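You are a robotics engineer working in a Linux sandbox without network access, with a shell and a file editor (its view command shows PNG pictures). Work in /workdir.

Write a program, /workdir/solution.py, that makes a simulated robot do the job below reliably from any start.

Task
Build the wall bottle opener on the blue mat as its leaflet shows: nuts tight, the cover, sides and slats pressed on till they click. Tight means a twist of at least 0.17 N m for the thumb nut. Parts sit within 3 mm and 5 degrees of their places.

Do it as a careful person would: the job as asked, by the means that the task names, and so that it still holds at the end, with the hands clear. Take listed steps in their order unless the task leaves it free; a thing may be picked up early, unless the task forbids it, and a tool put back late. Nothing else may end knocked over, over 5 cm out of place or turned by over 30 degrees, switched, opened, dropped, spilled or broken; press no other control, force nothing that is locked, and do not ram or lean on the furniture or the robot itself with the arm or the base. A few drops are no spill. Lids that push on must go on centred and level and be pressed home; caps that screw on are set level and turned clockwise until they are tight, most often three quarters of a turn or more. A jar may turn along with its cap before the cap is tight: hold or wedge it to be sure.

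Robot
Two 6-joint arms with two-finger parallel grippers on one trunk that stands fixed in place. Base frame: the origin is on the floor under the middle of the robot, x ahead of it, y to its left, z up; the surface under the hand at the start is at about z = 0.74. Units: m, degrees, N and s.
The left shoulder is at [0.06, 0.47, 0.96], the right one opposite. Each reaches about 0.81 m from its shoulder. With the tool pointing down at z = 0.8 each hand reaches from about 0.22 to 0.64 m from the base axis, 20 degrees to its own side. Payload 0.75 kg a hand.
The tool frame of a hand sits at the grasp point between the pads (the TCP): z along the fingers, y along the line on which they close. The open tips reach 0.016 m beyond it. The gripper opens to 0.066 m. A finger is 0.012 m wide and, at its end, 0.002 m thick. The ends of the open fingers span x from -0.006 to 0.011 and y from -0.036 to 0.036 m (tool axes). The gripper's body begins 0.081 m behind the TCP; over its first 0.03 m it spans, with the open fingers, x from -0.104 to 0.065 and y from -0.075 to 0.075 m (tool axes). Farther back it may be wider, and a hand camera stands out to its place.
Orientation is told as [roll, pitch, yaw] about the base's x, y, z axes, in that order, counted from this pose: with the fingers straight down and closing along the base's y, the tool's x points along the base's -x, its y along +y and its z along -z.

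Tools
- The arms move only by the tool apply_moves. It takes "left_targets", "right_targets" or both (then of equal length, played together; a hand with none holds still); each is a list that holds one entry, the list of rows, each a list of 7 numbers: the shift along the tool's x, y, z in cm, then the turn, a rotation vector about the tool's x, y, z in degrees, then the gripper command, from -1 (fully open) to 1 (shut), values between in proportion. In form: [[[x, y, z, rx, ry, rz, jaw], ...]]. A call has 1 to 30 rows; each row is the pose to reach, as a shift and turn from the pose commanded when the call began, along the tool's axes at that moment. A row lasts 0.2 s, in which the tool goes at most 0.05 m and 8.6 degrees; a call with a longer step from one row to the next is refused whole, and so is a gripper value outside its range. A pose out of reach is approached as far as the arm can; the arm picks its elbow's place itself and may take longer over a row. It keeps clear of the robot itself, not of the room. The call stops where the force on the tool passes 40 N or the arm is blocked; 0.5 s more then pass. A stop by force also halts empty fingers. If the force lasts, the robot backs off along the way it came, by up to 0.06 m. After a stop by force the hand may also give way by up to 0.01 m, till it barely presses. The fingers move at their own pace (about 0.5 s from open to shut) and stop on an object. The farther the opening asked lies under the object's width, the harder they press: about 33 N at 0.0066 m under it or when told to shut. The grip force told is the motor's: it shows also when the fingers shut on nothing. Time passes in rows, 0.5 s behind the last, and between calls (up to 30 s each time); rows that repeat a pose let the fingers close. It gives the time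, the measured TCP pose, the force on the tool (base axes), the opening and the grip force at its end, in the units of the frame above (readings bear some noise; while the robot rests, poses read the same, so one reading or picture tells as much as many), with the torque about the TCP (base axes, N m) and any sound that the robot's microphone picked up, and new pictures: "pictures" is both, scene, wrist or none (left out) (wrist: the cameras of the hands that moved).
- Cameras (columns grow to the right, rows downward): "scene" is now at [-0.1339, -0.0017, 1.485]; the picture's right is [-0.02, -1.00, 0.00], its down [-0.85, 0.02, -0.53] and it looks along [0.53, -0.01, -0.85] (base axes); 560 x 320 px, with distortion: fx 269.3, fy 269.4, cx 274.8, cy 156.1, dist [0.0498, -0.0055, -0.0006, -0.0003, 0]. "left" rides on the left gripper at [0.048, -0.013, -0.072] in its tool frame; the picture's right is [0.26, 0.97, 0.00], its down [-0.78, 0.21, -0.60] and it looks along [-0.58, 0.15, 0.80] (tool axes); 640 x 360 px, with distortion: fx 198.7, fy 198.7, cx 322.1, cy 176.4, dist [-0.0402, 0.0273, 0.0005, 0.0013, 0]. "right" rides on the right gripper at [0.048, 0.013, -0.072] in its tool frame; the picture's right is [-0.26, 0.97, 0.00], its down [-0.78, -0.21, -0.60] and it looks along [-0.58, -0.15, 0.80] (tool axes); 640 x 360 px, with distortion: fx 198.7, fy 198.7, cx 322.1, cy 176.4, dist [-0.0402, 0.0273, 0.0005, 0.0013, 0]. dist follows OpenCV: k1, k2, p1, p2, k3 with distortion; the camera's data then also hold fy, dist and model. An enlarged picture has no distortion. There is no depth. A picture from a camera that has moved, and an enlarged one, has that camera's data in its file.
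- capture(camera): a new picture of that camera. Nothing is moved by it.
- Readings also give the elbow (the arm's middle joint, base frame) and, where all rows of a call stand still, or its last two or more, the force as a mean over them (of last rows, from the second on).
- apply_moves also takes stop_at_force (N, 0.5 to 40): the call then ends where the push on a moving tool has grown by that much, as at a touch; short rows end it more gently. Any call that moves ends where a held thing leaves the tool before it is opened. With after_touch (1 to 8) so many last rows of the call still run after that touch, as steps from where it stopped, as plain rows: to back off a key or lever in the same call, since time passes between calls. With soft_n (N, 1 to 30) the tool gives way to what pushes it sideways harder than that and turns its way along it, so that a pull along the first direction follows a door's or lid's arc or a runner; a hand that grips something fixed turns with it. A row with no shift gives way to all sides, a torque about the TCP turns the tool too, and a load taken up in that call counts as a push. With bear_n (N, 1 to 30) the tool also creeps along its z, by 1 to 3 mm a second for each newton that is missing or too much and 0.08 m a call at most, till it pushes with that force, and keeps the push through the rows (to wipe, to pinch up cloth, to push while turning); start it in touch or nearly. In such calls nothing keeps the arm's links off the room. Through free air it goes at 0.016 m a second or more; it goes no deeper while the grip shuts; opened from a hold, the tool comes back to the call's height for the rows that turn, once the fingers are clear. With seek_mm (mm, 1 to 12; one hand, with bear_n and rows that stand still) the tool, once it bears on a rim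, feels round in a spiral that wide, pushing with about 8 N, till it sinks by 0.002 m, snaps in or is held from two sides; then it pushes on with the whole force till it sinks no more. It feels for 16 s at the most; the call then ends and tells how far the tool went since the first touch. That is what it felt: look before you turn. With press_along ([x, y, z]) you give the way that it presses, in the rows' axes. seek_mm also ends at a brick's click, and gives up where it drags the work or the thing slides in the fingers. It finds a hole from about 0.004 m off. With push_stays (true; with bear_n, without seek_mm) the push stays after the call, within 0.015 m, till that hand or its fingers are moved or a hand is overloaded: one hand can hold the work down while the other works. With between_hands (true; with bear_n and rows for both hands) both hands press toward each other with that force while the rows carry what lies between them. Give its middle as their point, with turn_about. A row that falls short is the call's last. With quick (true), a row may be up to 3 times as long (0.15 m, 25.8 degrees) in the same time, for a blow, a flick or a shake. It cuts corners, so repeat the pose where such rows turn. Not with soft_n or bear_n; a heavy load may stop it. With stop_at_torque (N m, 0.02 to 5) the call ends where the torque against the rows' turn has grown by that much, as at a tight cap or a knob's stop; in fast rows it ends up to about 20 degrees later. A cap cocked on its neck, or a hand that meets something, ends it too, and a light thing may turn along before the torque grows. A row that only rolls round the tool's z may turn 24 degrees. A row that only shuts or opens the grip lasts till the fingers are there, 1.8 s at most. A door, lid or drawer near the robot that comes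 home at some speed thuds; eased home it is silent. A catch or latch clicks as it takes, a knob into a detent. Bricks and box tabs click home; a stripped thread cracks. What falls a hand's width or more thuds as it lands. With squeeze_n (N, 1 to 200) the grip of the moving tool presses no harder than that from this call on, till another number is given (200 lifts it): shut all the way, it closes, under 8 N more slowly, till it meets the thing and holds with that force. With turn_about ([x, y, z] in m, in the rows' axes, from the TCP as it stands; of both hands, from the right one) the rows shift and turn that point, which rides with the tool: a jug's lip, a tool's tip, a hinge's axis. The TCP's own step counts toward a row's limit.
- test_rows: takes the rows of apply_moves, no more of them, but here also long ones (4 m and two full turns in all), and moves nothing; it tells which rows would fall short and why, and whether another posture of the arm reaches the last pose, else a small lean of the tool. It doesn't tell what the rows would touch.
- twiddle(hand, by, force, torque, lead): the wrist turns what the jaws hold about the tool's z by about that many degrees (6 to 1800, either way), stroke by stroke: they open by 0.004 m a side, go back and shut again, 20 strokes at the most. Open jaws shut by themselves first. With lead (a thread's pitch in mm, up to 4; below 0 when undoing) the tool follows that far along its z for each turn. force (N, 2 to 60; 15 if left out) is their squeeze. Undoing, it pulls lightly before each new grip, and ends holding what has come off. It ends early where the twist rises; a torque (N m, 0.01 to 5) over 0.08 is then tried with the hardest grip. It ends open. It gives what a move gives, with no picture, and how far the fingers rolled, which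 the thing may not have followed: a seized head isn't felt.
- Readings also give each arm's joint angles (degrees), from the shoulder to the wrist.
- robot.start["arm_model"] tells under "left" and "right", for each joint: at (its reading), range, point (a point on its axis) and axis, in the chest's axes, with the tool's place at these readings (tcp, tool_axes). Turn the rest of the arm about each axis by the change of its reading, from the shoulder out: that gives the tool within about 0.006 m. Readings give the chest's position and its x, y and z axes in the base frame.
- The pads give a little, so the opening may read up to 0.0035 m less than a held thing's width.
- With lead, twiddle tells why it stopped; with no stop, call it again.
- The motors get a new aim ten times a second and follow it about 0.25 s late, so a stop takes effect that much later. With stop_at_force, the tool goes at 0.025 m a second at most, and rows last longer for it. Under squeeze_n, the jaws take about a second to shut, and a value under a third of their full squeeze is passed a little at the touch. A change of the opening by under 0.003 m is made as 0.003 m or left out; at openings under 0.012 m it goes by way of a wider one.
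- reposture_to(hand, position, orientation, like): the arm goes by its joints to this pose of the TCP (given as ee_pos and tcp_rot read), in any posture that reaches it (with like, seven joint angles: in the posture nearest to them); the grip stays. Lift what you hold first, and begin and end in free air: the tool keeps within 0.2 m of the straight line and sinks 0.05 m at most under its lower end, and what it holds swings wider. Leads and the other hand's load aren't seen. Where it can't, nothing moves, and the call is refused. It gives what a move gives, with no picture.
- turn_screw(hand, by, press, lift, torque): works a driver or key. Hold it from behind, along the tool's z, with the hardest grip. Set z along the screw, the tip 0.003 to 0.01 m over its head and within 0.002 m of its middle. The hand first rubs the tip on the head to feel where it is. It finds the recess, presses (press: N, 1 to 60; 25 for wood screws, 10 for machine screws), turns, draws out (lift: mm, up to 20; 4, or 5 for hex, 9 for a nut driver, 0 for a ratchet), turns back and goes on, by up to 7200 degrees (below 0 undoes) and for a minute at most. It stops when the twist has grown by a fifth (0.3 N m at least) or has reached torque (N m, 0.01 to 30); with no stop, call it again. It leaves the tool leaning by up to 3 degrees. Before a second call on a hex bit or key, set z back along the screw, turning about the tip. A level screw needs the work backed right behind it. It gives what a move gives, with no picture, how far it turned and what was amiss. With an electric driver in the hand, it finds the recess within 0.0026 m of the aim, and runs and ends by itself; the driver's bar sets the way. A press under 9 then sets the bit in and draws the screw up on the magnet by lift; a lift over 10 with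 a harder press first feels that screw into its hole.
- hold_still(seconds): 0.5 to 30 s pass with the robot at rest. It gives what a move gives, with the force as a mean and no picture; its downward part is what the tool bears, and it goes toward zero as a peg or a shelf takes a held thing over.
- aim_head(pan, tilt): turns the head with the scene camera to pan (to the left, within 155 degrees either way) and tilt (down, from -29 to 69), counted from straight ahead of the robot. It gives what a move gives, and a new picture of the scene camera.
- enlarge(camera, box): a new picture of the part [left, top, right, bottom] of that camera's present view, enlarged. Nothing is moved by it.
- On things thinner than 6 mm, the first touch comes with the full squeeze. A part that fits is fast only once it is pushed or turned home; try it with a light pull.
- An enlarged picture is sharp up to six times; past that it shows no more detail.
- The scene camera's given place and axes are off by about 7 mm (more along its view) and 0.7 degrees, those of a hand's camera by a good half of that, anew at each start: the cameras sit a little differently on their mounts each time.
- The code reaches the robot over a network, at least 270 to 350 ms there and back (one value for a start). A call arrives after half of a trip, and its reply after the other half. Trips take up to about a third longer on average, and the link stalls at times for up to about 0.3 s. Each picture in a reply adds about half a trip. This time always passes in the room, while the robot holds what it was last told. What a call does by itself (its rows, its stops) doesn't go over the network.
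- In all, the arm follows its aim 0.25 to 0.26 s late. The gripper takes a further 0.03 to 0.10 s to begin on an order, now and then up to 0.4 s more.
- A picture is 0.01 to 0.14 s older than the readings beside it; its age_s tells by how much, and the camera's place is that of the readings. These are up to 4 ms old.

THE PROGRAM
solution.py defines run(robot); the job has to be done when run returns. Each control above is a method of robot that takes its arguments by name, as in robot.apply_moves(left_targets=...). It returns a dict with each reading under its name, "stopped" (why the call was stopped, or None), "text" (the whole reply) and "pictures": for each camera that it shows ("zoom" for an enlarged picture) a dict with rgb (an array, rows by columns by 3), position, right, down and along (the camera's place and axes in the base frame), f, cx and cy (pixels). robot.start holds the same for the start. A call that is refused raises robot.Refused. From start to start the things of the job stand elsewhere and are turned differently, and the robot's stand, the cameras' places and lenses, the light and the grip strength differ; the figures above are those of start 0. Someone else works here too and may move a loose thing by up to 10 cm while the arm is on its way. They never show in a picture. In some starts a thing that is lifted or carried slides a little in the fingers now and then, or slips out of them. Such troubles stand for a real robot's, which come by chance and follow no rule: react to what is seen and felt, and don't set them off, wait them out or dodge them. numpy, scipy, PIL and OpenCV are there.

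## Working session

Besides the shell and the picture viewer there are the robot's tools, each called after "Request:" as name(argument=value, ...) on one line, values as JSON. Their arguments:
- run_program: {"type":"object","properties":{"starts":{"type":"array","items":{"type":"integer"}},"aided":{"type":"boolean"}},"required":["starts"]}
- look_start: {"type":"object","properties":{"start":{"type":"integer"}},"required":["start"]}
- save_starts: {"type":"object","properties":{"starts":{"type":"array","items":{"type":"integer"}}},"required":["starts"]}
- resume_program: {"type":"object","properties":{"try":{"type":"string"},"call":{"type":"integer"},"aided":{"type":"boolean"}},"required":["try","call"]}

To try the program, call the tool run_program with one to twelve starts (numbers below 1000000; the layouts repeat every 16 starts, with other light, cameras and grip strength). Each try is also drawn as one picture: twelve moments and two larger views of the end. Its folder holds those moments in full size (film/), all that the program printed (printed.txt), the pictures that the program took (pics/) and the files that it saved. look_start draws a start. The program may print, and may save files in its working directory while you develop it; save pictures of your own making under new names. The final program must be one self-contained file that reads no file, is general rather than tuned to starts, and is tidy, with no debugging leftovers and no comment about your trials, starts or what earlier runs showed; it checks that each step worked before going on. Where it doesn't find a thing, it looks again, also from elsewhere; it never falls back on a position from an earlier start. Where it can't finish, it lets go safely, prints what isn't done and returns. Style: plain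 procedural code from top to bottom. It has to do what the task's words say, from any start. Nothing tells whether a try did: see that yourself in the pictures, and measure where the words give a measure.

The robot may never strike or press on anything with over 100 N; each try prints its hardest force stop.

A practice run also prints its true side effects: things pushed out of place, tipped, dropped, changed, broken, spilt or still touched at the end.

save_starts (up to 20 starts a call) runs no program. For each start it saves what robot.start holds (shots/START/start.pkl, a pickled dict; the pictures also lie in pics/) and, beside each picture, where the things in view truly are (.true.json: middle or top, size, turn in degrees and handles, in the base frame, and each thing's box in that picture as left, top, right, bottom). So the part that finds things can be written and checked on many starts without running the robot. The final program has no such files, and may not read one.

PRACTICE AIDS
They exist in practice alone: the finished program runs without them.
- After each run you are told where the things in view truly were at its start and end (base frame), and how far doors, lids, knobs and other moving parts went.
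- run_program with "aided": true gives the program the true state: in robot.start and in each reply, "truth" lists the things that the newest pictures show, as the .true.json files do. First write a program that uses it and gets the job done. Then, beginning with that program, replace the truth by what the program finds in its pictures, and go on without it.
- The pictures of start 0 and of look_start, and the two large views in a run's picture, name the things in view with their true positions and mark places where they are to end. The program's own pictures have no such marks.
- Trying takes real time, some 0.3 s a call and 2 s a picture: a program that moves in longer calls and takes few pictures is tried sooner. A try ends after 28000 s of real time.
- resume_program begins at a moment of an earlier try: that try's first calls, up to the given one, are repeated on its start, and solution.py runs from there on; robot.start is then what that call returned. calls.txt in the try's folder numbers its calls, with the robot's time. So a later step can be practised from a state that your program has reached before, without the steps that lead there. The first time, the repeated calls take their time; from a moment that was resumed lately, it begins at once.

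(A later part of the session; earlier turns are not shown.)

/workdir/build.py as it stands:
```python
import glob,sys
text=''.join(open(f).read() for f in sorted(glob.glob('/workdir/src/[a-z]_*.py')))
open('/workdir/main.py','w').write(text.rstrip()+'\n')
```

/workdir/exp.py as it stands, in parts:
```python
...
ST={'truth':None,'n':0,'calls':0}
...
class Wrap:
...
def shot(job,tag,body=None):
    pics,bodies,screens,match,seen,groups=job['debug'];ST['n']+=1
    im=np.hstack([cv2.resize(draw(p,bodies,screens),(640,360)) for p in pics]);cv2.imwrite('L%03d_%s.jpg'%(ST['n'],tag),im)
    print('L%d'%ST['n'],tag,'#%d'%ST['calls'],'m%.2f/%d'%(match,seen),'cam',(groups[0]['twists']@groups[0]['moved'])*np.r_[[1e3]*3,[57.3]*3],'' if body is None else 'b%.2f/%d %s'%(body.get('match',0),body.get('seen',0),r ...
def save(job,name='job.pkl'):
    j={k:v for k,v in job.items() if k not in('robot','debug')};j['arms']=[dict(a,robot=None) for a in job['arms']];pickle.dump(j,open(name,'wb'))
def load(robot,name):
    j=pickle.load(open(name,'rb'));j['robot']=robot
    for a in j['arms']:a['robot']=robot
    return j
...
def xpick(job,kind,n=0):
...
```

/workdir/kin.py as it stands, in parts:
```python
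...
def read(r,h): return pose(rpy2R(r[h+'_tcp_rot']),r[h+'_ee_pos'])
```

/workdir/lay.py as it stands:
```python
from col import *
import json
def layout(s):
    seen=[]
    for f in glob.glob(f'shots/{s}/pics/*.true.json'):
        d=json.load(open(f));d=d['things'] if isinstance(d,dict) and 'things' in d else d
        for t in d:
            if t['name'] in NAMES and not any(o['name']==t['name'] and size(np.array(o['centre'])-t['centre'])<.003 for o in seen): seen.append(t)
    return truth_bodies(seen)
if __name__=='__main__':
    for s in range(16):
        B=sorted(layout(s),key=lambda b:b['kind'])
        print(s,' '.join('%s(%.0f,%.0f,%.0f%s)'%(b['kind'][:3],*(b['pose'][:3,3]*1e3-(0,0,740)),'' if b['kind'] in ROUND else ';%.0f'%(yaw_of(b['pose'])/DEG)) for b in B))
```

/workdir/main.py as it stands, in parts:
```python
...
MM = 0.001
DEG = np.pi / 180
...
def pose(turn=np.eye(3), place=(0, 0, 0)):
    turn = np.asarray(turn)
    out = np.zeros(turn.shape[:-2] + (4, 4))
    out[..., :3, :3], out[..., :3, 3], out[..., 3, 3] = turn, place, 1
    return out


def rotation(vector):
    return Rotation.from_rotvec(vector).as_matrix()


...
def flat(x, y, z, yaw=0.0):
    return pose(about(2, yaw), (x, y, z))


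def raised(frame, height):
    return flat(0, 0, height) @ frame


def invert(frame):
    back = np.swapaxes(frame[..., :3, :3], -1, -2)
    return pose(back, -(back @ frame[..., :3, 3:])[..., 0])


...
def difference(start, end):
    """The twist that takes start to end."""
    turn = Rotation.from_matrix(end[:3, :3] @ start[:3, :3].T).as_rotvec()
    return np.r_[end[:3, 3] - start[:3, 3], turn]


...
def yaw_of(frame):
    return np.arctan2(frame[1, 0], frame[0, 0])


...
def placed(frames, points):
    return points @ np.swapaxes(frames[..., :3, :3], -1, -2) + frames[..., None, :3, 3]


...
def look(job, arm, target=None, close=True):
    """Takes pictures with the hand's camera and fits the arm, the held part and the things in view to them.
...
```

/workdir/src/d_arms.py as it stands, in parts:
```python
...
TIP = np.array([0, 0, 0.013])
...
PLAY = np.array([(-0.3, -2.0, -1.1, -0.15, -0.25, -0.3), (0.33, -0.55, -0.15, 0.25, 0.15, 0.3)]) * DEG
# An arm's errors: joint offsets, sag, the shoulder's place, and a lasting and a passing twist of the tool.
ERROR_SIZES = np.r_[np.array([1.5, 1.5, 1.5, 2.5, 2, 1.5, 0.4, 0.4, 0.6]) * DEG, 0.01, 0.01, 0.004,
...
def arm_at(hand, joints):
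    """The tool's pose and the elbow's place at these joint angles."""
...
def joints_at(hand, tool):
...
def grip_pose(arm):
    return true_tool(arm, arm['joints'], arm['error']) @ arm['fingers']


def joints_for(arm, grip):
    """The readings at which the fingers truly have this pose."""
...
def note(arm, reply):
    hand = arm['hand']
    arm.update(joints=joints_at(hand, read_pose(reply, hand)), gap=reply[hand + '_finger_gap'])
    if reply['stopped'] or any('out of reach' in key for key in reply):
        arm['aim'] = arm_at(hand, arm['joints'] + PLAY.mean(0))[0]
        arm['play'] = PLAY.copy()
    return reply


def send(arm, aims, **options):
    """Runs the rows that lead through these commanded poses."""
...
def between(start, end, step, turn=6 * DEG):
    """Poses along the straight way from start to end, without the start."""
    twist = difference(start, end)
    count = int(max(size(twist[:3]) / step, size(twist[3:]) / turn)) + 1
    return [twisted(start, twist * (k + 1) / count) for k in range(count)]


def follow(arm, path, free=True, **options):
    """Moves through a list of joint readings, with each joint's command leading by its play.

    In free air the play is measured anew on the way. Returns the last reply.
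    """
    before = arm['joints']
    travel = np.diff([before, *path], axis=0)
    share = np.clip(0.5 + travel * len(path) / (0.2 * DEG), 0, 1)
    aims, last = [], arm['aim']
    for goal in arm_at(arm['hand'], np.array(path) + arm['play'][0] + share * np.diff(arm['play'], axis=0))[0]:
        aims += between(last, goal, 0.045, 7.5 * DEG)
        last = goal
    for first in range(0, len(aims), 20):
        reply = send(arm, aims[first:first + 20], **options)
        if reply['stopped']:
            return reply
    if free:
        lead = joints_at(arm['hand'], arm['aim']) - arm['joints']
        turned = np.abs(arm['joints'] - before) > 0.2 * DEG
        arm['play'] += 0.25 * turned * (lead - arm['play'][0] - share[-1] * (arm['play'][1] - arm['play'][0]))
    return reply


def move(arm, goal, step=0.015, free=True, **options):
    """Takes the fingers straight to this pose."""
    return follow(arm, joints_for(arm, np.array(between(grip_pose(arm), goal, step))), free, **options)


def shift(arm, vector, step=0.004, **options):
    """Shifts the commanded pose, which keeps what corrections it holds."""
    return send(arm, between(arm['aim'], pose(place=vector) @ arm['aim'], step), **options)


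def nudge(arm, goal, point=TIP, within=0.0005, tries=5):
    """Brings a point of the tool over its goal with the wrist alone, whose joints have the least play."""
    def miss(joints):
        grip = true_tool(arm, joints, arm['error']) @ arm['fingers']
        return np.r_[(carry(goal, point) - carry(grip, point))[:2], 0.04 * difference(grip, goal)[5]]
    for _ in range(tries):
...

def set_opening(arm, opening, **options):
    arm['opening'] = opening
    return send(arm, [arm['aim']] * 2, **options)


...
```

View /workdir/start0/pics/000_scene.png

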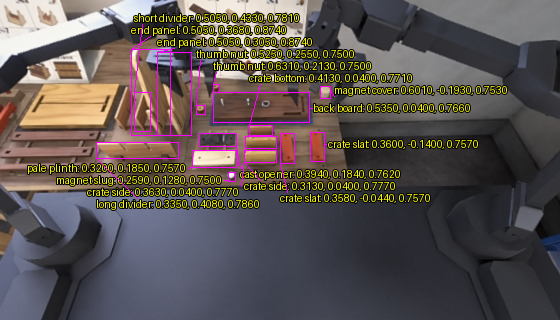

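```bash
cd /workdir; python3 build.py; python3 lay.py; python3 t_plan.py 0 1 2 3 4 5 6 7 8 9 10 11 12 13 14 15; cat col.py dbg.py mont.py; ls v runs
```

```text
0 boa(535,40,2;-90) bot(413,40,6;-90) cov(601,-193,0) nut(631,213,-0) nut(525,255,-0) ope(394,184,12;-89) pli(320,185,12;-90) sid(313,40,6;-90) sid(363,40,6;-90) sla(358,-44,12;-86) sla(360,-140,12;-90) slu(259,128,0)
1 boa(535,140,2;-90) bot(413,140,6;-90) cov(538,-87,0) nut(490,344,-0) nut(560,352,-0) ope(391,263,12;-87) pli(320,285,12;-90) sid(313,140,6;-90) sid(363,140,6;-90) sla(358,19,12;-90) sla(363,-35,12;-90) slu(406,-85,0)
2 boa(585,40,2;-90) bot(463,40,6;-90) cov(673,-207,0) nut(508,256,-0) ope(467,163,12;-55) pli(370,185,12;-90) sid(363,40,6;-90) sid(413,40,6;-90) sla(412,-78,12;-97) sla(413,-135,12;-90) slu(613,-174,0)
3 boa(535,40,2;-90) bot(413,40,6;-90) cov(482,-200,0) nut(479,262,-0) nut(590,262,-0) ope(394,166,12;-85) pli(320,185,12;-90) sid(313,40,6;-90) sid(363,40,6;-90) sla(363,-57,12;-93) sla(362,-138,12;-90) slu(340,-203,0)
4 boa(571,-33,2;-93) bot(463,-10,6;-90) cov(561,-251,0) nut(520,181,-0) nut(661,188,-0) ope(453,135,12;-90) pli(370,135,12;-90) sid(363,-10,6;-90) sid(413,-10,6;-90) sla(413,-102,12;-84) sla(412,-185,12;-90) slu(423,-243,0)
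5 boa(585,140,2;-90) bot(463,140,6;-90) cov(516,-97,0) nut(540,354,-0) nut(656,350,-0) ope(440,283,12;-91) pli(370,285,12;-90) sid(363,140,6;-90) sid(413,140,6;-90) sla(413,29,12;-86) sla(413,-35,12;-90) slu(324,100,0)
6 boa(535,40,2;-90) bot(413,40,6;-90) cov(571,-213,0) nut(551,249,-0) nut(453,105,0) ope(397,186,12;-90) pli(320,185,12;-90) sid(313,40,6;-90) sid(363,40,6;-90) sla(363,-65,12;-90) sla(358,-126,12;-91) slu(274,-68,0)
7 boa(585,90,2;-90) bot(463,90,6;-90) cov(617,-149,0) nut(423,324,-0) nut(514,292,-0) ope(453,235,12;-90) pli(370,235,12;-90) sid(363,90,6;-90) sid(413,90,6;-90) sla(412,-3,12;-89) sla(411,-90,12;-91) slu(544,-113,0)
8 boa(535,140,2;-90) bot(413,140,6;-90) cov(574,-90,0) nut(265,128,-0) nut(575,356,-0) ope(388,266,12;-85) pli(320,285,12;-90) sid(313,140,6;-90) sid(363,140,6;-90) sla(363,23,12;-85) sla(359,-44,12;-88) slu(510,-77,0)
9 boa(585,90,2;-90) bot(463,90,6;-90) cov(681,-135,0) nut(544,294,-0) nut(690,277,-0) ope(446,218,12;-87) pli(370,235,12;-90) sid(363,90,6;-90) sid(413,90,6;-90) sla(410,1,12;-81) sla(411,-80,12;-85) slu(497,-157,0)
10 boa(542,32,2;96) bot(413,40,6;-90) cov(592,-193,0) nut(533,255,-0) nut(584,249,-0) ope(403,185,12;-90) pli(320,185,12;-90) sid(313,40,6;-90) sid(363,40,6;-90) sla(362,-60,12;-92) sla(359,-137,12;-94) slu(362,-198,0)
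11 boa(535,140,2;-90) bot(413,140,6;-90) cov(535,-100,0) nut(647,330,-0) nut(545,362,-0) ope(384,267,12;-91) pli(320,285,12;-90) sid(313,140,6;-90) sid(363,140,6;-90) sla(363,55,12;-92) sla(367,-33,12;-90) slu(591,-93,0)
12 boa(561,-73,2;-91) bot(413,-60,6;-90) cov(492,-304,0) nut(656,173,-0) nut(560,142,-0) ope(426,84,12;-20) pli(320,85,12;-90) sid(313,-60,6;-90) sid(363,-60,6;-90) sla(363,-165,12;-90) sla(363,-235,12;-90) slu(463,-114,2)
13 boa(535,40,2;-90) bot(413,40,6;-90) cov(522,-182,0) nut(513,255,-0) nut(621,256,-0) ope(399,166,12;-89) pli(320,185,12;-90) sid(313,40,6;-90) sid(363,40,6;-90) sla(361,-74,12;-91) sla(363,-135,12;-90) slu(363,-197,0)
14 boa(535,40,2;-90) bot(413,40,6;-90) cov(599,-174,0) nut(503,261,-0) nut(680,319,-0) ope(395,173,12;-103) pli(320,185,12;-90) sid(313,40,6;-90) sid(363,40,6;-90) sla(363,-52,12;-86) sla(359,-105,12;-90) slu(355,-197,0)
15 boa(535,-10,2;-90) bot(413,-10,6;-90) cov(484,-228,0) nut(514,201,-0) nut(573,201,-0) ope(393,135,12;-91) pli(314,136,12;-90) sid(313,-10,6;-90) sid(363,-10,6;-90) sla(360,-104,12;-80) sla(363,-185,12;-90) slu(450,-63,1)
0 2s pli:l15/1 ope:l15/1 nut:l25/2 nut:l40/2 slu:l25/2 cov:r35/2 bot:r25/0 sid:r40/3 sid:r25/0 sla:r20/1 sla:r30/1
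1 3s pli:l15/1 ope:l10/1 nut:l35/1 nut:l35/3 slu:l30/2 cov:NONE bot:l40/2 sid:l40/4 sid:l25/0 sla:l30/3 sla:l25/1
2 2s pli:l20/3 ope:l20/4 nut:l40/1 nut:l20/4 slu:r45/5 cov:r45/4 bot:r35/1 sid:r30/6P sid:r30/1 sla:r30/1 sla:r40/2
3 2s pli:l15/1 ope:l15/1 nut:l40/1 nut:l25/3 slu:r35/3 cov:r35/2 bot:r25/0 sid:r40/3 sid:r25/0 sla:r20/1 sla:r30/1
4 2s pli:NONE ope:NONE nut:l25/1 nut:l40/9 slu:r30/2 cov:r30/1 bot:r25/0 sid:r35/2 sid:r20/0 sla:r20/0 sla:r20/1
5 2s pli:l15/1 ope:l15/1 nut:l40/1 nut:l25/4 slu:l20/1 cov:l55/12 bot:l50/7 sid:l45/7P sid:l35/1 sla:l50/6 sla:l35/2
6 2s pli:l15/1 ope:l15/1 nut:l35/2 nut:l15/1 slu:l25/2 cov:r35/2 bot:r25/0 sid:r40/3 sid:r25/0 sla:r20/1 sla:r30/1
7 1s pli:l20/1 ope:l20/1 nut:l20/0 nut:l35/1 slu:NONE cov:NONE bot:r40/3 sid:r40/7P sid:r40/3 sla:r35/2 sla:r50/11
8 2s pli:l15/1 ope:l10/1 nut:l20/0 nut:l35/2 slu:l45/5 cov:NONE bot:l40/2 sid:l40/4 sid:l25/0 sla:l35/2 sla:l25/1
9 1s pli:l20/1 ope:l20/2 nut:l35/1 nut:l30/4 slu:NONE cov:NONE bot:r40/3 sid:r40/7P sid:r40/3 sla:r35/2 sla:NONE
10 1s pli:r25/9 ope:NONE nut:NONE nut:l35/2 slu:r40/4 cov:r40/4 bot:l20/0 sid:l20/0 sid:l10/2 sla:l25/1 sla:NONE
11 2s pli:l10/1 ope:l10/1 nut:l30/1 nut:l45/4 slu:NONE cov:NONE bot:l40/2 sid:l40/4 sid:l25/0 sla:l35/2 sla:l25/1
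12 2s pli:NONE ope:NONE nut:NONE nut:l45/4 slu:r20/1 cov:r25/1 bot:r20/0 sid:r25/1 sid:r20/0 sla:r15/0 sla:r15/0
13 2s pli:l15/1 ope:l15/1 nut:l40/1 nut:l30/3 slu:r35/3 cov:r35/2 bot:r25/0 sid:r40/3 sid:r25/0 sla:r20/1 sla:r30/1
14 2s pli:l15/1 ope:l15/1 nut:l45/2 nut:NONE slu:r35/3 cov:r35/2 bot:r25/0 sid:r40/3 sid:r25/0 sla:r15/1 sla:r30/1
15 3s pli:l15/2 ope:l15/2 nut:l35/2 nut:l-30/6 slu:r20/3 cov:r30/1 bot:r20/0 sid:r30/1 sid:r20/0 sla:r15/0 sla:r20/0
from dbg import *
NAMES={'back board':'board','pale plinth':'plinth','cast opener':'opener','crate bottom':'bottom','magnet slug':'slug','crate side':'side','crate slat':'slat','thumb nut':'nut','magnet cover':'cover'}
def truth_bodies(tr):
    out=[]
    for t in tr:
        if t['name'] in NAMES:
            k=NAMES[t['name']];out.append({'kind':k,'shape':SHAPES[k],'pose':flat(*t['centre'][:2],t['centre'][2]-SHAPES[k]['middle'][2],t['yaw']*DEG)})
    return out
if __name__=='__main__':
  R={}
  for s in(2,4,9,10,12,15):
    L=pickle.load(open(f'runs/007_start{s}/log.pkl','rb'));Z=[picture_of(e['pictures']['zoom']) for e in L if e['tag']=='survey']
    if s==2:print([(z['centre'],z['pose'][:3,2]) for z in Z[:2]])
    B=truth_bodies([e for e in L if e['tag']=='head'][0]['truth']);c=[b for b in B if b['kind']=='bottom'][0]['pose']
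    bench={'kind':'bench','shape':SHAPES['bench'],'pose':flat(c[0,3]+.122,c[1,3],TABLE)}
    m=mover(Z,spread(.008,.008,.012,.012));rough_fit(Z[4],B+[bench],[],m);fine_fit(Z,B+[bench],[],[m])
    def col(T,P):
        P=carry(T,np.array(P)*MM);o=[]
        for z in Z:
            uv,d=project(z,P);ok=in_frame(z,uv,d)
            if ok.any():o.append(colours_at(z,uv[ok][None])[0])
        return np.median(np.vstack(o),0)
    g=np.array([(x,y,0) for x in range(-280,140,10) for y in range(-260,240,10)]);ref=col(bench['pose'],g)
    R.setdefault('ref',[]).append(ref)
    def feat(c):
        l=np.log((c+8)/(ref+8));return [l.mean(),l[0]-l[1],l[1]-l[2]]
    R.setdefault('mat',[]).append(feat(col(bench['pose'],[(-70,y,2) for y in range(-170,170,10)])))
    for b in B:
        k=b['kind'];top={'board':20,'opener':5,'side':52.5}.get(k,b['shape']['corners'][:,2].max()/MM);h=b['shape']['corners'][:,:2].max(0)/MM*0.6
        R.setdefault(k,[]).append(feat(col(b['pose'],[(x*h[0],y*h[1],top) for x in(-1,-.7,.7,1) for y in(-1,-.6,.6,1)])))
        if k in('nut','slug','cover','side','bottom'):
            r=b['shape']['corners'][:,1].max()/MM;T=flat(*b['pose'][:3,3])
            R.setdefault(k+' face',[]).append(feat(col(T,[(-r*np.cos(a),r*np.sin(a),top-z) for a in(-.7,-.3,0,.3,.7) for z in(4,7,10)])))
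  for k,v in R.items():print(k.ljust(12),' | '.join(' '.join('%5.2f'%x for x in a) for a in v[::1+(len(v)>7)]))
from main import *
import pickle,glob,time
from mont import mont
np.set_printoptions(precision=2,suppress=True,linewidth=200)
cv2.setNumThreads(1)
def draw(pic,bodies,screens=(),sc=1,gamma=0.75,crop=None,colors=None):
    im=np.clip(pic['image'][:,:,::-1],0,255);im=(255*(im/255.)**gamma).astype(np.uint8)
    im=cv2.resize(im,None,fx=sc,fy=sc,interpolation=cv2.INTER_CUBIC if sc>1 else cv2.INTER_AREA)
    if bodies:
        s=edge_samples(pic,bodies,screens,spacing=5/sc)
        for u,o in zip(s['pixel'],s['owner']): cv2.circle(im,tuple(np.round(((u+.5)*sc-.5)*16).astype(int)),9,colors[o] if colors else(0,255,0),-1,cv2.LINE_AA,4)
    if crop: im=im[int(crop[1]*sc):int(crop[3]*sc),int(crop[0]*sc):int(crop[2]*sc)]
    return np.ascontiguousarray(im)
DOWN=np.diag([-1.,1,-1])
def readT(r,h): return pose(Rotation.from_euler('xyz',r[h+'_tcp_rot'],degrees=True).as_matrix()@DOWN,r[h+'_ee_pos'])
import sys,cv2,numpy as np
def mont(files,out,cols=2,scale=1.0,gamma=1.0):
    ims=[]
    for f in files:
        im=cv2.imread(f) if isinstance(f,str) else f
        if scale!=1: im=cv2.resize(im,None,fx=scale,fy=scale,interpolation=cv2.INTER_CUBIC if scale>1 else cv2.INTER_AREA)
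        if gamma!=1: im=(255*(im/255.)**gamma).astype(np.uint8)
        if isinstance(f,str): cv2.putText(im,f.split('/')[-1][:-4],(4,14),0,0.45,(0,255,0),1)
        ims.append(im)
    h=max(i.shape[0] for i in ims);w=max(i.shape[1] for i in ims)
    rows=(len(ims)+cols-1)//cols
    M=np.zeros((rows*h,cols*w,3),np.uint8)
    for k,i in enumerate(ims):
        M[k//cols*h:k//cols*h+i.shape[0],k%cols*w:k%cols*w+i.shape[1]]=i
    cv2.imwrite(out,M)
if __name__=='__main__':
    mont(sys.argv[5:],sys.argv[1],int(sys.argv[2]),float(sys.argv[3]),float(sys.argv[4]))
runs:
002_start1
003_start10
004_start0
005_start0
005_start14
006_start0
007_start10
007_start12
007_start15
007_start2
007_start4
007_start9
008_start0
009_start0
010_start0
011_start0
011_start2
012_start0
013_start0
014_start0
014_start2
015_start0
016_start0
017_start0
018_start0
019_start0
020_start0

v:
a.png
b.png
```

```bash
cd /workdir; python3 - <<'E'
import re
s=open('src/d_arms.py').read()
a=s.index('def follow(');b=s.index('def set_opening(')
s=s[:a]+'''def follow(arm, path, free=True, **options):
    """Moves through a list of joint readings, with each joint's command leading by its play.

    In free air the play is measured anew on the way. Returns the last reply.
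    """
    before = arm['joints'] if free else arm['target']
    travel = np.diff([before, *path], axis=0)
    share = np.clip(0.5 + travel * len(path) / (0.2 * DEG), 0, 1)
    aims, last = [], arm['aim']
    for goal in arm_at(arm['hand'], np.array(path) + arm['play'][0] + share * np.diff(arm['play'], axis=0))[0]:
        aims += between(last, goal, 0.045, 7.5 * DEG)
        last = goal
    arm['target'] = path[-1]
    for first in range(0, len(aims), 20):
        reply = send(arm, aims[first:first + 20], **options)
        if reply['stopped']:
            return reply
    if free:
        lead = joints_at(arm['hand'], arm['aim']) - arm['joints']
        turned = np.abs(arm['joints'] - before) > 0.2 * DEG
        arm['play'] += 0.25 * turned * (lead - arm['play'][0] - share[-1] * (arm['play'][1] - arm['play'][0]))
    return reply


def move(arm, goal, step=0.005):
    """Takes the fingers straight to this pose."""
    return follow(arm, joints_for(arm, np.array(between(grip_pose(arm), goal, step))))


def bear(arm, goal, force, rows=4):
    """Leads the fingers to this pose while they push down on what they touch, with this force."""
    joints = joints_for(arm, goal)
    heights = placed(arm_at(arm['hand'], joints + 1e-5 * np.eye(7, 6))[0], TIP[None])[:, 0, 2]
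    target = joints - force * (heights[:6] - heights[6]) / 1e-5 / STIFFNESS
    return follow(arm, np.linspace(arm['target'], target, rows + 1)[1:], free=False)


'''+s[b:]
s=s.replace("# An arm's errors:","STIFFNESS = np.array([100, 230, 265, 67, 70, 20])\n# An arm's errors:")
s=s.replace("arm['play'] = PLAY.copy()\n    return reply","arm.update(play=PLAY.copy(), target=arm['joints'])\n    return reply")
open('src/d_arms.py','w').write(s)
E
python3 build.py
cat >> exp.py <<'E'
def where(job,arm,part,tag):
    """held part's pose in its place's frame"""
    P=job['board']['pose']@part['place'];d=difference(np.eye(4),invert(P)@grip_pose(arm)@part['grip']);r=ST['last'];h=arm['hand']
    print('  ',tag,'#%d'%ST['calls'],d*np.r_[[1e3]*3,[57.3]*3],'F',r.get(h+'_wrist_force'),r.get('heard') or '',r.get('stopped') or '');return d
def at(job,part,x=0,y=0,z=0,rx=0,ry=0,rz=0,pivot=(0,0,0)):
    p=np.array(pivot)*MM;R=rotation(np.array([rx,ry,rz])*DEG)
    return job['board']['pose']@part['place']@pose(R,p-R@p+np.array([x,y,z])*MM)@invert(part['grip'])
E
cat > solution.py <<'E'
import sys; sys.path.insert(0,'/workdir')
from exp import *
def run(robot):
    robot=Wrap(robot);job=load(robot,'/workdir/runs/009_start0/job.pkl')
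    for a in job['arms']:a['play']=PLAY.copy()
    for kind,n in(('bottom',0),('side',1)):
        arm,part=xpick(job,kind,n)
        assert travel(job,arm,at(job,part,z=35));look(job,arm);shot(job,'hover',part)
        for x,y in((0,1.5),(0,-1.5),(1.5,0),(-1.5,0),(0,0),(0,0),(0,0)):
            move(arm,at(job,part,x,y,14));look(job,arm);shot(job,'low',part);where(job,arm,part,'above')
            move(arm,at(job,part,x,y,8),.002);where(job,arm,part,'rim')
            bear(arm,at(job,part,x,y,8),5);where(job,arm,part,'bear');look(job,arm);shot(job,'in',part);where(job,arm,part,'seen')
            move(arm,at(job,part,x,y,24))
        save(job,kind+'.pkl');print('saved',ST['calls'])
        p=job['bench']['pose']@flat(-.122,0,.0065,yaw_of(job['board']['pose']@part['place'])*0+np.pi/2)
        move(arm,at(job,part,z=40));travel(job,arm,raised(p,.04)@invert(part['grip']));move(arm,raised(p,.01)@invert(part['grip']))
        if kind=='bottom':
            set_opening(arm,.02);arm['held']=None;part['state']='gone';move(arm,raised(grip_pose(arm),.05))
E
```

```text
(no output)
```

Request:
resume_program(try="009_start0", call=34, aided=true)

```text
start 0: the program crashed; ended at 80 s after 17 calls; force stops 0; side effects: op bottom is still touched; picture: runs/021_start0/film.png
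truly, at the start (base frame, m): back board middle [0.535, 0.04, 0.766], turned -90.0 degrees; pale plinth middle [0.32, 0.185, 0.757], turned -90.0 degrees; cast opener middle [0.394, 0.184, 0.762], turned -89.0 degrees; crate bottom middle [0.413, 0.04, 0.771], turned -90.0 degrees; magnet slug middle [0.259, 0.128, 0.75], turned -24.0 degrees; thumb nut middle [0.631, 0.213, 0.75], turned -102.0 degrees; crate side middle [0.313, 0.04, 0.777], turned -90.0 degrees; crate slat middle [0.358, -0.044, 0.757], turned -86.0 degrees; thumb nut middle [0.525, 0.255, 0.75], turned -102.0 degrees; crate side middle [0.363, 0.04, 0.777], turned -90.0 degrees; crate slat middle [0.36, -0.14, 0.757], turned -90.0 degrees; magnet cover middle [0.601, -0.193, 0.753], turned 38.0 degrees; end panel middle [0.505, 0.305, 0.874], turned 0.0 degrees; end panel middle [0.505, 0.368, 0.874], turned 0.0 degrees; long divider middle [0.335, 0.408, 0.786], turned -90.0 degrees; short divider middle [0.505, 0.433, 0.781], turned 0.0 degrees
truly, at the end (base frame, m): back board middle [0.535, 0.04, 0.766], turned -90.0 degrees; pale plinth middle [0.32, 0.185, 0.757], turned -90.0 degrees; cast opener middle [0.394, 0.184, 0.762], turned -89.0 degrees; crate bottom middle [0.534, -0.107, 0.786], turned 179.0 degrees; magnet slug middle [0.259, 0.128, 0.75], turned -24.0 degrees; thumb nut middle [0.631, 0.213, 0.75], turned -102.0 degrees; crate side middle [0.313, 0.04, 0.777], turned -90.0 degrees; crate slat middle [0.358, -0.044, 0.757], turned -86.0 degrees; thumb nut middle [0.525, 0.255, 0.75], turned -102.0 degrees; crate side middle [0.363, 0.04, 0.777], turned -90.0 degrees; crate slat middle [0.36, -0.14, 0.757], turned -90.0 degrees; magnet cover middle [0.601, -0.193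, 0.753], turned 38.0 degrees; long divider middle [0.335, 0.408, 0.786], turned -90.0 degrees; leaflet middle [0.779, 0.09, 0.873], turned -96.0 degrees; end panel middle [0.505, 0.368, 0.874], turned 0.0 degrees; end panel middle [0.505, 0.305, 0.874], turned 0.0 degrees
bottom right lean 25 at [-8. -0. 33.]
L1 bottom #3 m0.80/1208 cam [ 0.4 -0.7  0.9  0.1  0.2 -0.1] b0.69/221 true [  -0. -122.   29.] err [-1.3 -0.4 -0.2] yaw 0.1 tilt 0.0/0.0
   at part #4 off [-0.5 -0.1  0.  -0.1 -0.2 -0.1] F [1.6, 3.2, 3.6] gap 22.0 []
   shut #5 off [-0.6 -0.1 -0.3  0.1 -0.1  0.1] F [1.7, 3.9, 4.5] gap 6.6 []
L2 lift #8 m0.79/1260 cam [-0.2 -0.2  0.  -0.  -0.  -0. ] b0.69/288 true [  -0. -122.   62.] err [-1.5 -0.5 -0.8] yaw 0.6 tilt 1.0/1.0
   grip change [-0.8 -0.4  0.3  0.1  0.7 -0.3]
L3 hover #12 m0.80/830 cam [-1.2 -1.2 -0.5 -0.3  0.1  0. ] b0.79/290 true [147.  -4.  73.] err [ 0.1  1.  -0.8] yaw -0.0 tilt 0.3/1.0
L4 low #15 m0.80/732 cam [-0.2 -0.1 -0.3  0.  -0.2  0.1] b0.79/288 true [145.  -1.  52.] err [-0.2  1.4 -1.1] yaw 0.0 tilt 0.2/1.0
   above #15 [ 0.4  2.4 14.4  0.2 -0.2  0. ] F None  
   rim #16 [-0.   0.4  6.9 -0.1  0.  -0.3] F [-2.4, -2.8, 2.8]  
Traceback (most recent call last):
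  File "solution.py", line 12, in run
    bear(arm,at(job,part,x,y,8),5);where(job,arm,part,'bear');look(job,arm);shot(job,'in',part);where(job,arm,part,'seen')
    ~~~~^^^^^^^^^^^^^^^^^^^^^^^^^^
  File "/workdir/exp.py", line 81, in bear
    def bear(arm,n,rows=6,**k): return main.send(arm,[arm['aim']]*rows,bear_n=n,press_along=(grip_pose(arm)[:3,:3].T@-UP).tolist(),**k)
                                       ~~~~~~~~~^^^^^^^^^^^^^^^^^^^^^^^^^^^^^^^^^^^^^^^^^^^^^^^^^^^^^^^^^^^^^^^^^^^^^^^^^^^^^^^^^^^^^^^
  File "/workdir/exp.py", line 74, in lsend
    q0=arm['joints'].copy();a0=joints_at(arm['hand'],arm['aim']);r=_send(arm,aims,**k);h=arm['hand']
                                                                   ~~~~~^^^^^^^^^^^^^^
  File "/workdir/main.py", line 781, in send
    reply = arm['robot'].apply_moves(**{arm['hand'] + '_targets': [rows]}, **options)
  File "/workdir/exp.py", line 22, in g
    r=f(**k);ST['calls']+=1;ST['last']=r
Refused: [[-0.9018361922955166, 0.018046044622804 is not a number from 1 to 30
```

```bash
cd /workdir; sed -i '/^def bear(arm,n,rows/d; /^def xinsert/,/relax/d' exp.py; grep -n "def " exp.py | cut -c1-60
```

```text
11:def tbodies(tr):
18:    def __init__(s,r): s.r=r;s.start=r.start;s.Refused=r.
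19:    def __getattr__(s,n):
21:        def g(**k):
27:def rel(job,body):
35:def shot(job,tag,body=None):
39:def save(job,name='job.pkl'):
41:def load(robot,name):
47:def st(job,arm,goal,tag):
50:def xpick(job,kind,n=0):
62:def aim(job,part,h): return raised(job['board']['pose']@p
63:def xhover(job,arm,part):
68:def xrelease(job,arm,part):
73:def lsend(arm,aims,**k):
78:def tr(robot,hand,*kinds):
81:def where(job,arm,part,tag):
85:def at(job,part,x=0,y=0,z=0,rx=0,ry=0,rz=0,pivot=(0,0,0))
```

Request:
resume_program(try="009_start0", call=34, aided=true)

```text
start 0: the program ran to its end; ended at 229 s after 146 calls; force stops 0; side effects: op side0 is still touched; op side0 does not stay where it was left; picture: runs/022_start0/film.png
truly, at the start (base frame, m): back board middle [0.535, 0.04, 0.766], turned -90.0 degrees; pale plinth middle [0.32, 0.185, 0.757], turned -90.0 degrees; cast opener middle [0.394, 0.184, 0.762], turned -89.0 degrees; crate bottom middle [0.413, 0.04, 0.771], turned -90.0 degrees; magnet slug middle [0.259, 0.128, 0.75], turned -24.0 degrees; thumb nut middle [0.631, 0.213, 0.75], turned -102.0 degrees; crate side middle [0.313, 0.04, 0.777], turned -90.0 degrees; crate slat middle [0.358, -0.044, 0.757], turned -86.0 degrees; thumb nut middle [0.525, 0.255, 0.75], turned -102.0 degrees; crate side middle [0.363, 0.04, 0.777], turned -90.0 degrees; crate slat middle [0.36, -0.14, 0.757], turned -90.0 degrees; magnet cover middle [0.601, -0.193, 0.753], turned 38.0 degrees; end panel middle [0.505, 0.305, 0.874], turned 0.0 degrees; end panel middle [0.505, 0.368, 0.874], turned 0.0 degrees; long divider middle [0.335, 0.408, 0.786], turned -90.0 degrees; short divider middle [0.505, 0.433, 0.781], turned 0.0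 degrees
truly, at the end (base frame, m): back board middle [0.535, 0.04, 0.766], turned -90.0 degrees; pale plinth middle [0.32, 0.185, 0.757], turned -90.0 degrees; cast opener middle [0.394, 0.184, 0.762], turned -89.0 degrees; crate bottom middle [0.408, 0.041, 0.772], turned -90.0 degrees; magnet slug middle [0.259, 0.128, 0.75], turned -24.0 degrees; thumb nut middle [0.631, 0.213, 0.75], turned -102.0 degrees; crate side middle [0.42, 0.037, 0.793], turned -91.0 degrees; crate slat middle [0.358, -0.044, 0.757], turned -86.0 degrees; thumb nut middle [0.525, 0.255, 0.75], turned -102.0 degrees; crate side middle [0.363, 0.04, 0.777], turned -90.0 degrees; crate slat middle [0.36, -0.14, 0.757], turned -90.0 degrees; magnet cover middle [0.601, -0.193, 0.753], turned 38.0 degrees; long divider middle [0.335, 0.408, 0.786], turned -90.0 degrees; end panel middle [0.505, 0.305, 0.874], turned 0.0 degrees; end panel middle [0.505, 0.368, 0.874], turned 0.0 degrees; leaflet middle [0.779, 0.09, 0.873], turned -96.0 degrees
.   0.   0. ] b0.73/541 true [109. -43.  56.] err [-0.5  0.3 -2.2] yaw 0.5 tilt 0.3/1.0
   above #106 [-0.3 -0.4 11.3 -0.2 -0.4 -0.5] F None  
   rim #107 [ 0.5 -0.1  8.   0.3 -0.1 -0.1] F [-11.3, -8.8, 1.5]  
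   bear #108 [-0.8  0.1  5.7  0.2  0.3 -0. ] F [4.4, 3.7, 8.6]  
L26 in #110 m0.80/1442 cam [-0.3 -0.  -0.2  0.  -0.1 -0. ] b0.73/481 true [109. -43.  50.] err [-0.4 -0.1 -1.9] yaw 0.1 tilt 0.6/1.0
   seen #110 [-0.8  0.4  5.6  0.5  0.3  0.1] F None  
L27 low #114 m0.79/1518 cam [ 0.1 -0.   0.1 -0.   0.  -0. ] b0.71/539 true [111. -42.  59.] err [-0.8  0.1 -1.4] yaw 0.7 tilt 0.2/1.0
   above #114 [-2.2 -1.2 15.1 -0.1 -0.  -0.3] F None  
   rim #115 [-1.5 -1.5  9.7 -0.2 -0.2 -0.2] F [-0.2, -0.1, 3.1]  
   bear #116 [-3.6  0.4  5.9  0.1  0.3  0.1] F [5.0, 3.3, 7.3]  
L28 in #118 m0.80/1455 cam [-0.2  0.1 -0.1  0.  -0.   0. ] b0.73/479 true [112. -43.  50.] err [-0.9 -0.3 -2. ] yaw 0.2 tilt 0.5/1.0
   seen #118 [-3.3  0.5  5.5  0.3  0.3  0.2] F None  
L29 low #122 m0.77/1477 cam [ 0.2 -0.1 -0.1 -0.  -0.   0. ] b0.64/532 true [109. -42.  59.] err [-0.3 -0.2 -0.6] yaw 0.6 tilt 0.4/1.0
   above #122 [-0.8 -0.9 15.9 -0.2  0.2 -0.4] F None  
   rim #123 [-0.3 -0.3  8.9 -0.   0.2 -0.4] F [-6.6, -3.1, 3.1]  
   bear #124 [ 0.8  0.9  6.3 -0.   0.   0. ] F [-2.0, -1.3, 4.8]  
L30 in #126 m0.81/1425 cam [ 0.   0.1 -0.3 -0.   0.   0. ] b0.74/480 true [108. -44.  49.] err [-0.4  0.4 -2.2] yaw 0.1 tilt 0.1/1.0
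   seen #126 [ 0.4  0.6  4.3 -0.1  0.   0.1] F None  
L31 low #130 m0.79/1500 cam [-0.2  0.1  0.2  0.   0.  -0. ] b0.73/539 true [109. -43.  59.] err [-0.9  0.1 -1.9] yaw 0.8 tilt 0.4/1.0
   above #130 [-0.1 -0.3 14.6 -0.3  0.  -0.2] F None  
   rim #131 [ 1.3 -0.5  9.5 -0.3 -0.2  0.1] F [-12.4, -7.5, 1.6]  
   bear #132 [-0.5  1.3  5.8  0.2  0.1  0.2] F [8.0, 6.8, 9.2]  
L32 in #134 m0.80/1392 cam [-0.2  0.  -0.1  0.  -0.  -0. ] b0.73/481 true [109. -44.  50.] err [-0.7  0.  -2. ] yaw 0.2 tilt 0.7/1.0
   seen #134 [-0.6  1.2  5.5  0.5  0.5  0.2] F None  
L33 low #138 m0.80/1505 cam [ 0.2  0.1  0.  -0.  -0.   0. ] b0.72/537 true [109. -42.  59.] err [-0.9 -0.1 -1.8] yaw 0.7 tilt 0.3/1.0
   above #138 [-0.  -1.1 14.7 -0.3 -0.2 -0.3] F None  
   rim #139 [ 1.7 -0.2  8.9 -0.  -0.3  0. ] F [-12.7, -9.7, 1.0]  
   bear #140 [0.2 1.5 5.5 0.1 0.  0.2] F [-2.9, -2.0, 5.3]  
L34 in #142 m0.78/1375 cam [-0.   0.  -0.3 -0.  -0.  -0. ] b0.73/482 true [109. -44.  50.] err [-0.9  0.  -2.5] yaw 0.2 tilt 0.2/1.0
   seen #142 [-0.1  1.1  5.   0.2  0.   0.2] F None  
saved 143
```

```bash
cd /workdir; grep -E "rim|bear|seen|in #" runs/022_start0/printed.txt | cut -c1-135 | sed 's/cam \[[^]]*\]//' | head -40; ls runs/022_start0 | head -50 | tr '\n' ' '; cd runs/022_start0; python3 ../../mont.py ../../v/a.png 1 1 1 L005_in.jpg L026_in.jpg
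```

```text
   rim #16 [ 0.   2.3  7.9  0.3 -0.  -0.1] F [4.5, 5.1, 4.5]  
   bear #17 [-0.4  1.7  8.   0.3  0.1 -0.2] F [4.2, 3.2, 8.4]  
L5 in #19 m0.82/714  b0.80/273 true [145.  -2.  44.] err [ 0.4  1.5 -0.2] yaw 0.7 tilt 0.4/0.0
   seen #19 [-0.5  2.   7.3  0.4  0.1 -0.3] F None  
   rim #24 [ 0.7 -1.7  9.7  0.1 -0.  -0.1] F [-8.5, -9.2, 3.3]  
   bear #25 [-0.2 -2.7  7.8  0.1  0.1 -0.3] F [-0.6, 0.5, 8.9]  
L7 in #27 m0.82/677  b0.79/228 true [149.  -2.  44.] err [ 0.6  2.4 -0.6] yaw -0.0 tilt 0.5/0.0
   seen #27 [ 0.6 -2.5  6.9 -0.  -0.5 -0. ] F None  
   rim #32 [ 2.1  0.   8.5  0.2 -0.  -0. ] F [1.6, 1.2, 3.2]  
   bear #33 [ 0.4 -1.1  6.1 -0.   0.3 -0.3] F [-0.6, -0.5, 5.7]  
L9 in #35 m0.82/681  b0.78/227 true [147.  -1.  44.] err [ 0.9  2.2 -1.7] yaw 0.2 tilt 0.4/0.0
   seen #35 [ 1.4 -0.7  5.8  0.1 -0.4  0.2] F None  
   rim #40 [-0.5 -1.6  8.   0.   0.1 -0.1] F [0.7, -1.0, 2.8]  
   bear #41 [-1.1 -2.5  7.4 -0.2  0.1 -0.2] F [1.3, -0.6, 7.7]  
L11 in #43 m0.83/668  b0.79/229 true [149.  -2.  45.] err [ 0.4  1.7 -1.6] yaw 0.9 tilt 0.4/0.0
   seen #43 [-0.2 -2.3  6.9 -0.2 -0.3 -0.1] F None  
   rim #48 [ 0.4 -0.7  8.7  0.   0.1 -0.3] F [2.2, 0.8, 3.5]  
   bear #49 [ 0.1 -1.   6.8 -0.1  0.1 -0.1] F [3.7, 2.8, 6.5]  
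L13 in #51 m0.82/683  b0.78/227 true [148.  -1.  44.] err [-0.1  1.9 -1.3] yaw 0.2 tilt 0.6/0.0
   seen #51 [ 1.2 -0.8  6.2 -0.2 -0.6  0.2] F None  
   rim #56 [ 0.3 -0.4  8.6 -0.   0.1 -0. ] F [2.6, 1.2, 3.2]  
   bear #57 [-0.4 -1.1  6.8 -0.   0.1 -0. ] F [3.8, 3.9, 6.4]  
L15 in #59 m0.81/682  b0.77/226 true [148.  -2.  44.] err [ 0.3  2.6 -1. ] yaw 0.2 tilt 0.5/0.0
   seen #59 [ 0.8 -1.1  6.5 -0.  -0.4  0.2] F None  
   rim #64 [ 0.  -0.9  8.4 -0.   0.   0.1] F [1.7, 1.7, 2.9]  
   bear #65 [-0.3 -1.2  7.4 -0.   0.   0. ] F [0.4, -1.9, 8.8]  
L17 in #67 m0.82/684  b0.79/227 true [148.  -2.  44.] err [ 0.5  2.5 -0.8] yaw 0.1 tilt 0.5/0.0
   seen #67 [ 0.7 -1.3  6.7 -0.  -0.5  0.1] F None  
   rim #91 [-0.7 -0.9  7.9 -0.2 -0.2 -0.3] F [-10.2, -9.1, 2.5]  
   bear #92 [-2.4  1.3  5.9  0.2  0.2 -0.1] F [-6.6, -4.5, 5.8]  
L22 in #94 m0.80/1409  b0.74/478 true [111. -44.  50.] err [-0.6 -0.1 -2. ] yaw 1.0 tilt 0.7/1.0
   seen #94 [-2.7  1.2  5.5  0.3  0.5  0. ] F None  
   rim #99 [ 1.4 -4.6 10.7 -0.5 -0.5 -0.3] F [-5.8, -5.8, 3.6]  
   bear #100 [-1.8 -2.7  6.7  0.   0.  -0.1] F [-0.8, 0.1, 7.3]  
L24 in #102 m0.81/1438  b0.74/486 true [110. -40.  51.] err [-0.6 -0.3 -2.2] yaw 0.9 tilt 0.2/1.0
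   seen #102 [-1.3 -2.8  6.3 -0.1 -0.3 -0.1] F None  
   rim #107 [ 0.5 -0.1  8.   0.3 -0.1 -0.1] F [-11.3, -8.8, 1.5]  
   bear #108 [-0.8  0.1  5.7  0.2  0.3 -0. ] F [4.4, 3.7, 8.6]  
L26 in #110 m0.80/1442  b0.73/481 true [109. -43.  50.] err [-0.4 -0.1 -1.9] yaw 0.1 tilt 0.6/1.0
   seen #110 [-0.8  0.4  5.6  0.5  0.3  0.1] F None  
L001_bottom.jpg L002_lift.jpg L003_hover.jpg L004_low.jpg L005_in.jpg L006_low.jpg L007_in.jpg L008_low.jpg L009_in.jpg L010_low.jpg L011_in.jpg L012_low.jpg L013_in.jpg L014_low.jpg L015_in.jpg L016_low.jpg L017_in.jpg L018_side.jpg L019_lift.jpg L020_hover.jpg L021_low.jpg L022_in.jpg L023_low.jpg L024_in.jpg L025_low.jpg L026_in.jpg L027_low.jpg L028_in.jpg L029_low.jpg L030_in.jpg L031_low.jpg L032_in.jpg L033_low.jpg L034_in.jpg bottom.pkl calls.txt film film.png moves.pkl pics printed.txt replies.txt side.pkl solution.py 
```

View /workdir/v/a.png

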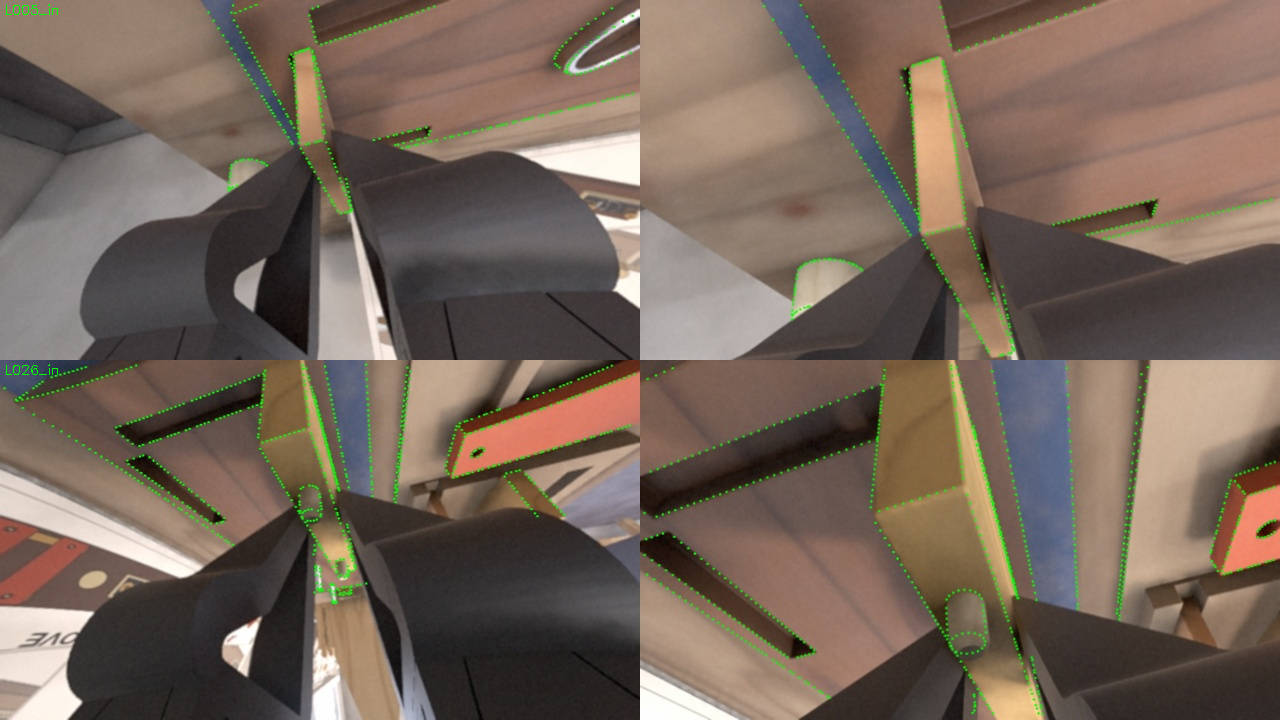

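```bash
cd /workdir; grep saved runs/022_start0/printed.txt; sed -n '100,104p;175,179p' runs/022_start0/calls.txt | cut -c1-150
python3 - <<'E'
s=open('/workdir/exp.py').read()
s=s.replace("    im=np.hstack([cv2.resize(draw","    if ST.get('keep',1):pickle.dump(dict(pics=[dict({k:p[k] for k in('pose','focal','centre','lens')},image=cv2.imencode('.png',p['image'].round().astype(np.uint8))[1]) for p in pics],bodies=[{k:b.get(k) for k in('kind','pose','state')} for b in bodies],fingers=(screens[0]['pose'],ST['gap']),truth=ST['truth'],target=[i for i,b in enumerate(bodies) if b is body]),open('L%03d.pkl'%ST['n'],'wb'))\n    im=np.hstack([cv2.resize(draw")
s+='''_fs=main.finger_shape
def fs(o): ST['gap']=o;return _fs(o)
main.finger_shape=fs
'''
open('/workdir/exp.py','w').write(s)
E
cat > solution.py <<'E'
import sys; sys.path.insert(0,'/workdir')
from exp import *
def run(robot):
    robot=Wrap(robot);job=load(robot,'/workdir/runs/022_start0/bottom.pkl')
    arm=job['arms'][1];part=arm['held'];print(np.round(part['grip']*1e3),np.round(part['place']*1e3))
    for e,sg,a,b,F in((1,1,5,0,4),(-1,-1,5,0,4),(1,1,6,4,3),(-1,-1,6,4,3)):
        A=lambda x,y,z,k=1:at(job,part,x*e,y*sg,z,rx=b*sg*k,ry=a*e*k,pivot=(36*e,-4*sg,0))
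        print('--',e,sg,a,b,F)
        move(arm,A(-4,2.5,14));look(job,arm);where(job,arm,part,'above')
        move(arm,A(-4,2.5,8),.002);where(job,arm,part,'rim')
        bear(arm,A(-4,2.5,8),F);d0=where(job,arm,part,'bear')
        for y in np.arange(1.5,-6,-1):
            bear(arm,A(-4,y,8),F,3);d=where(job,arm,part,'y%.1f'%y)
            if d[2]<d0[2]-.002:break
        g0=part['grip'];look(job,arm);shot(job,'swept',part);d=where(job,arm,part,'seen');print('   grip change',difference(g0,part['grip'])*np.r_[[1e3]*3,[57.3]*3])
        bear(arm,A(2,0,4),F,8);where(job,arm,part,'end')
        bear(arm,A(2,0,2,.5),F,5);where(job,arm,part,'half')
        bear(arm,A(2,0,0,0),F,5);where(job,arm,part,'level');look(job,arm);shot(job,'level',part);where(job,arm,part,'seen')
        move(arm,at(job,part,z=0));move(arm,at(job,part,z=24))
E
```

```text
saved 68
saved 143
100 130.7 s capture
101 131.1 s enlarge
102 133.0 s apply_moves
103 134.6 s apply_moves
104 139.4 s apply_moves
175 220.9 s capture
176 221.4 s enlarge
177 223.4 s apply_moves
178 225.0 s apply_moves
179 227.0 s apply_moves
```

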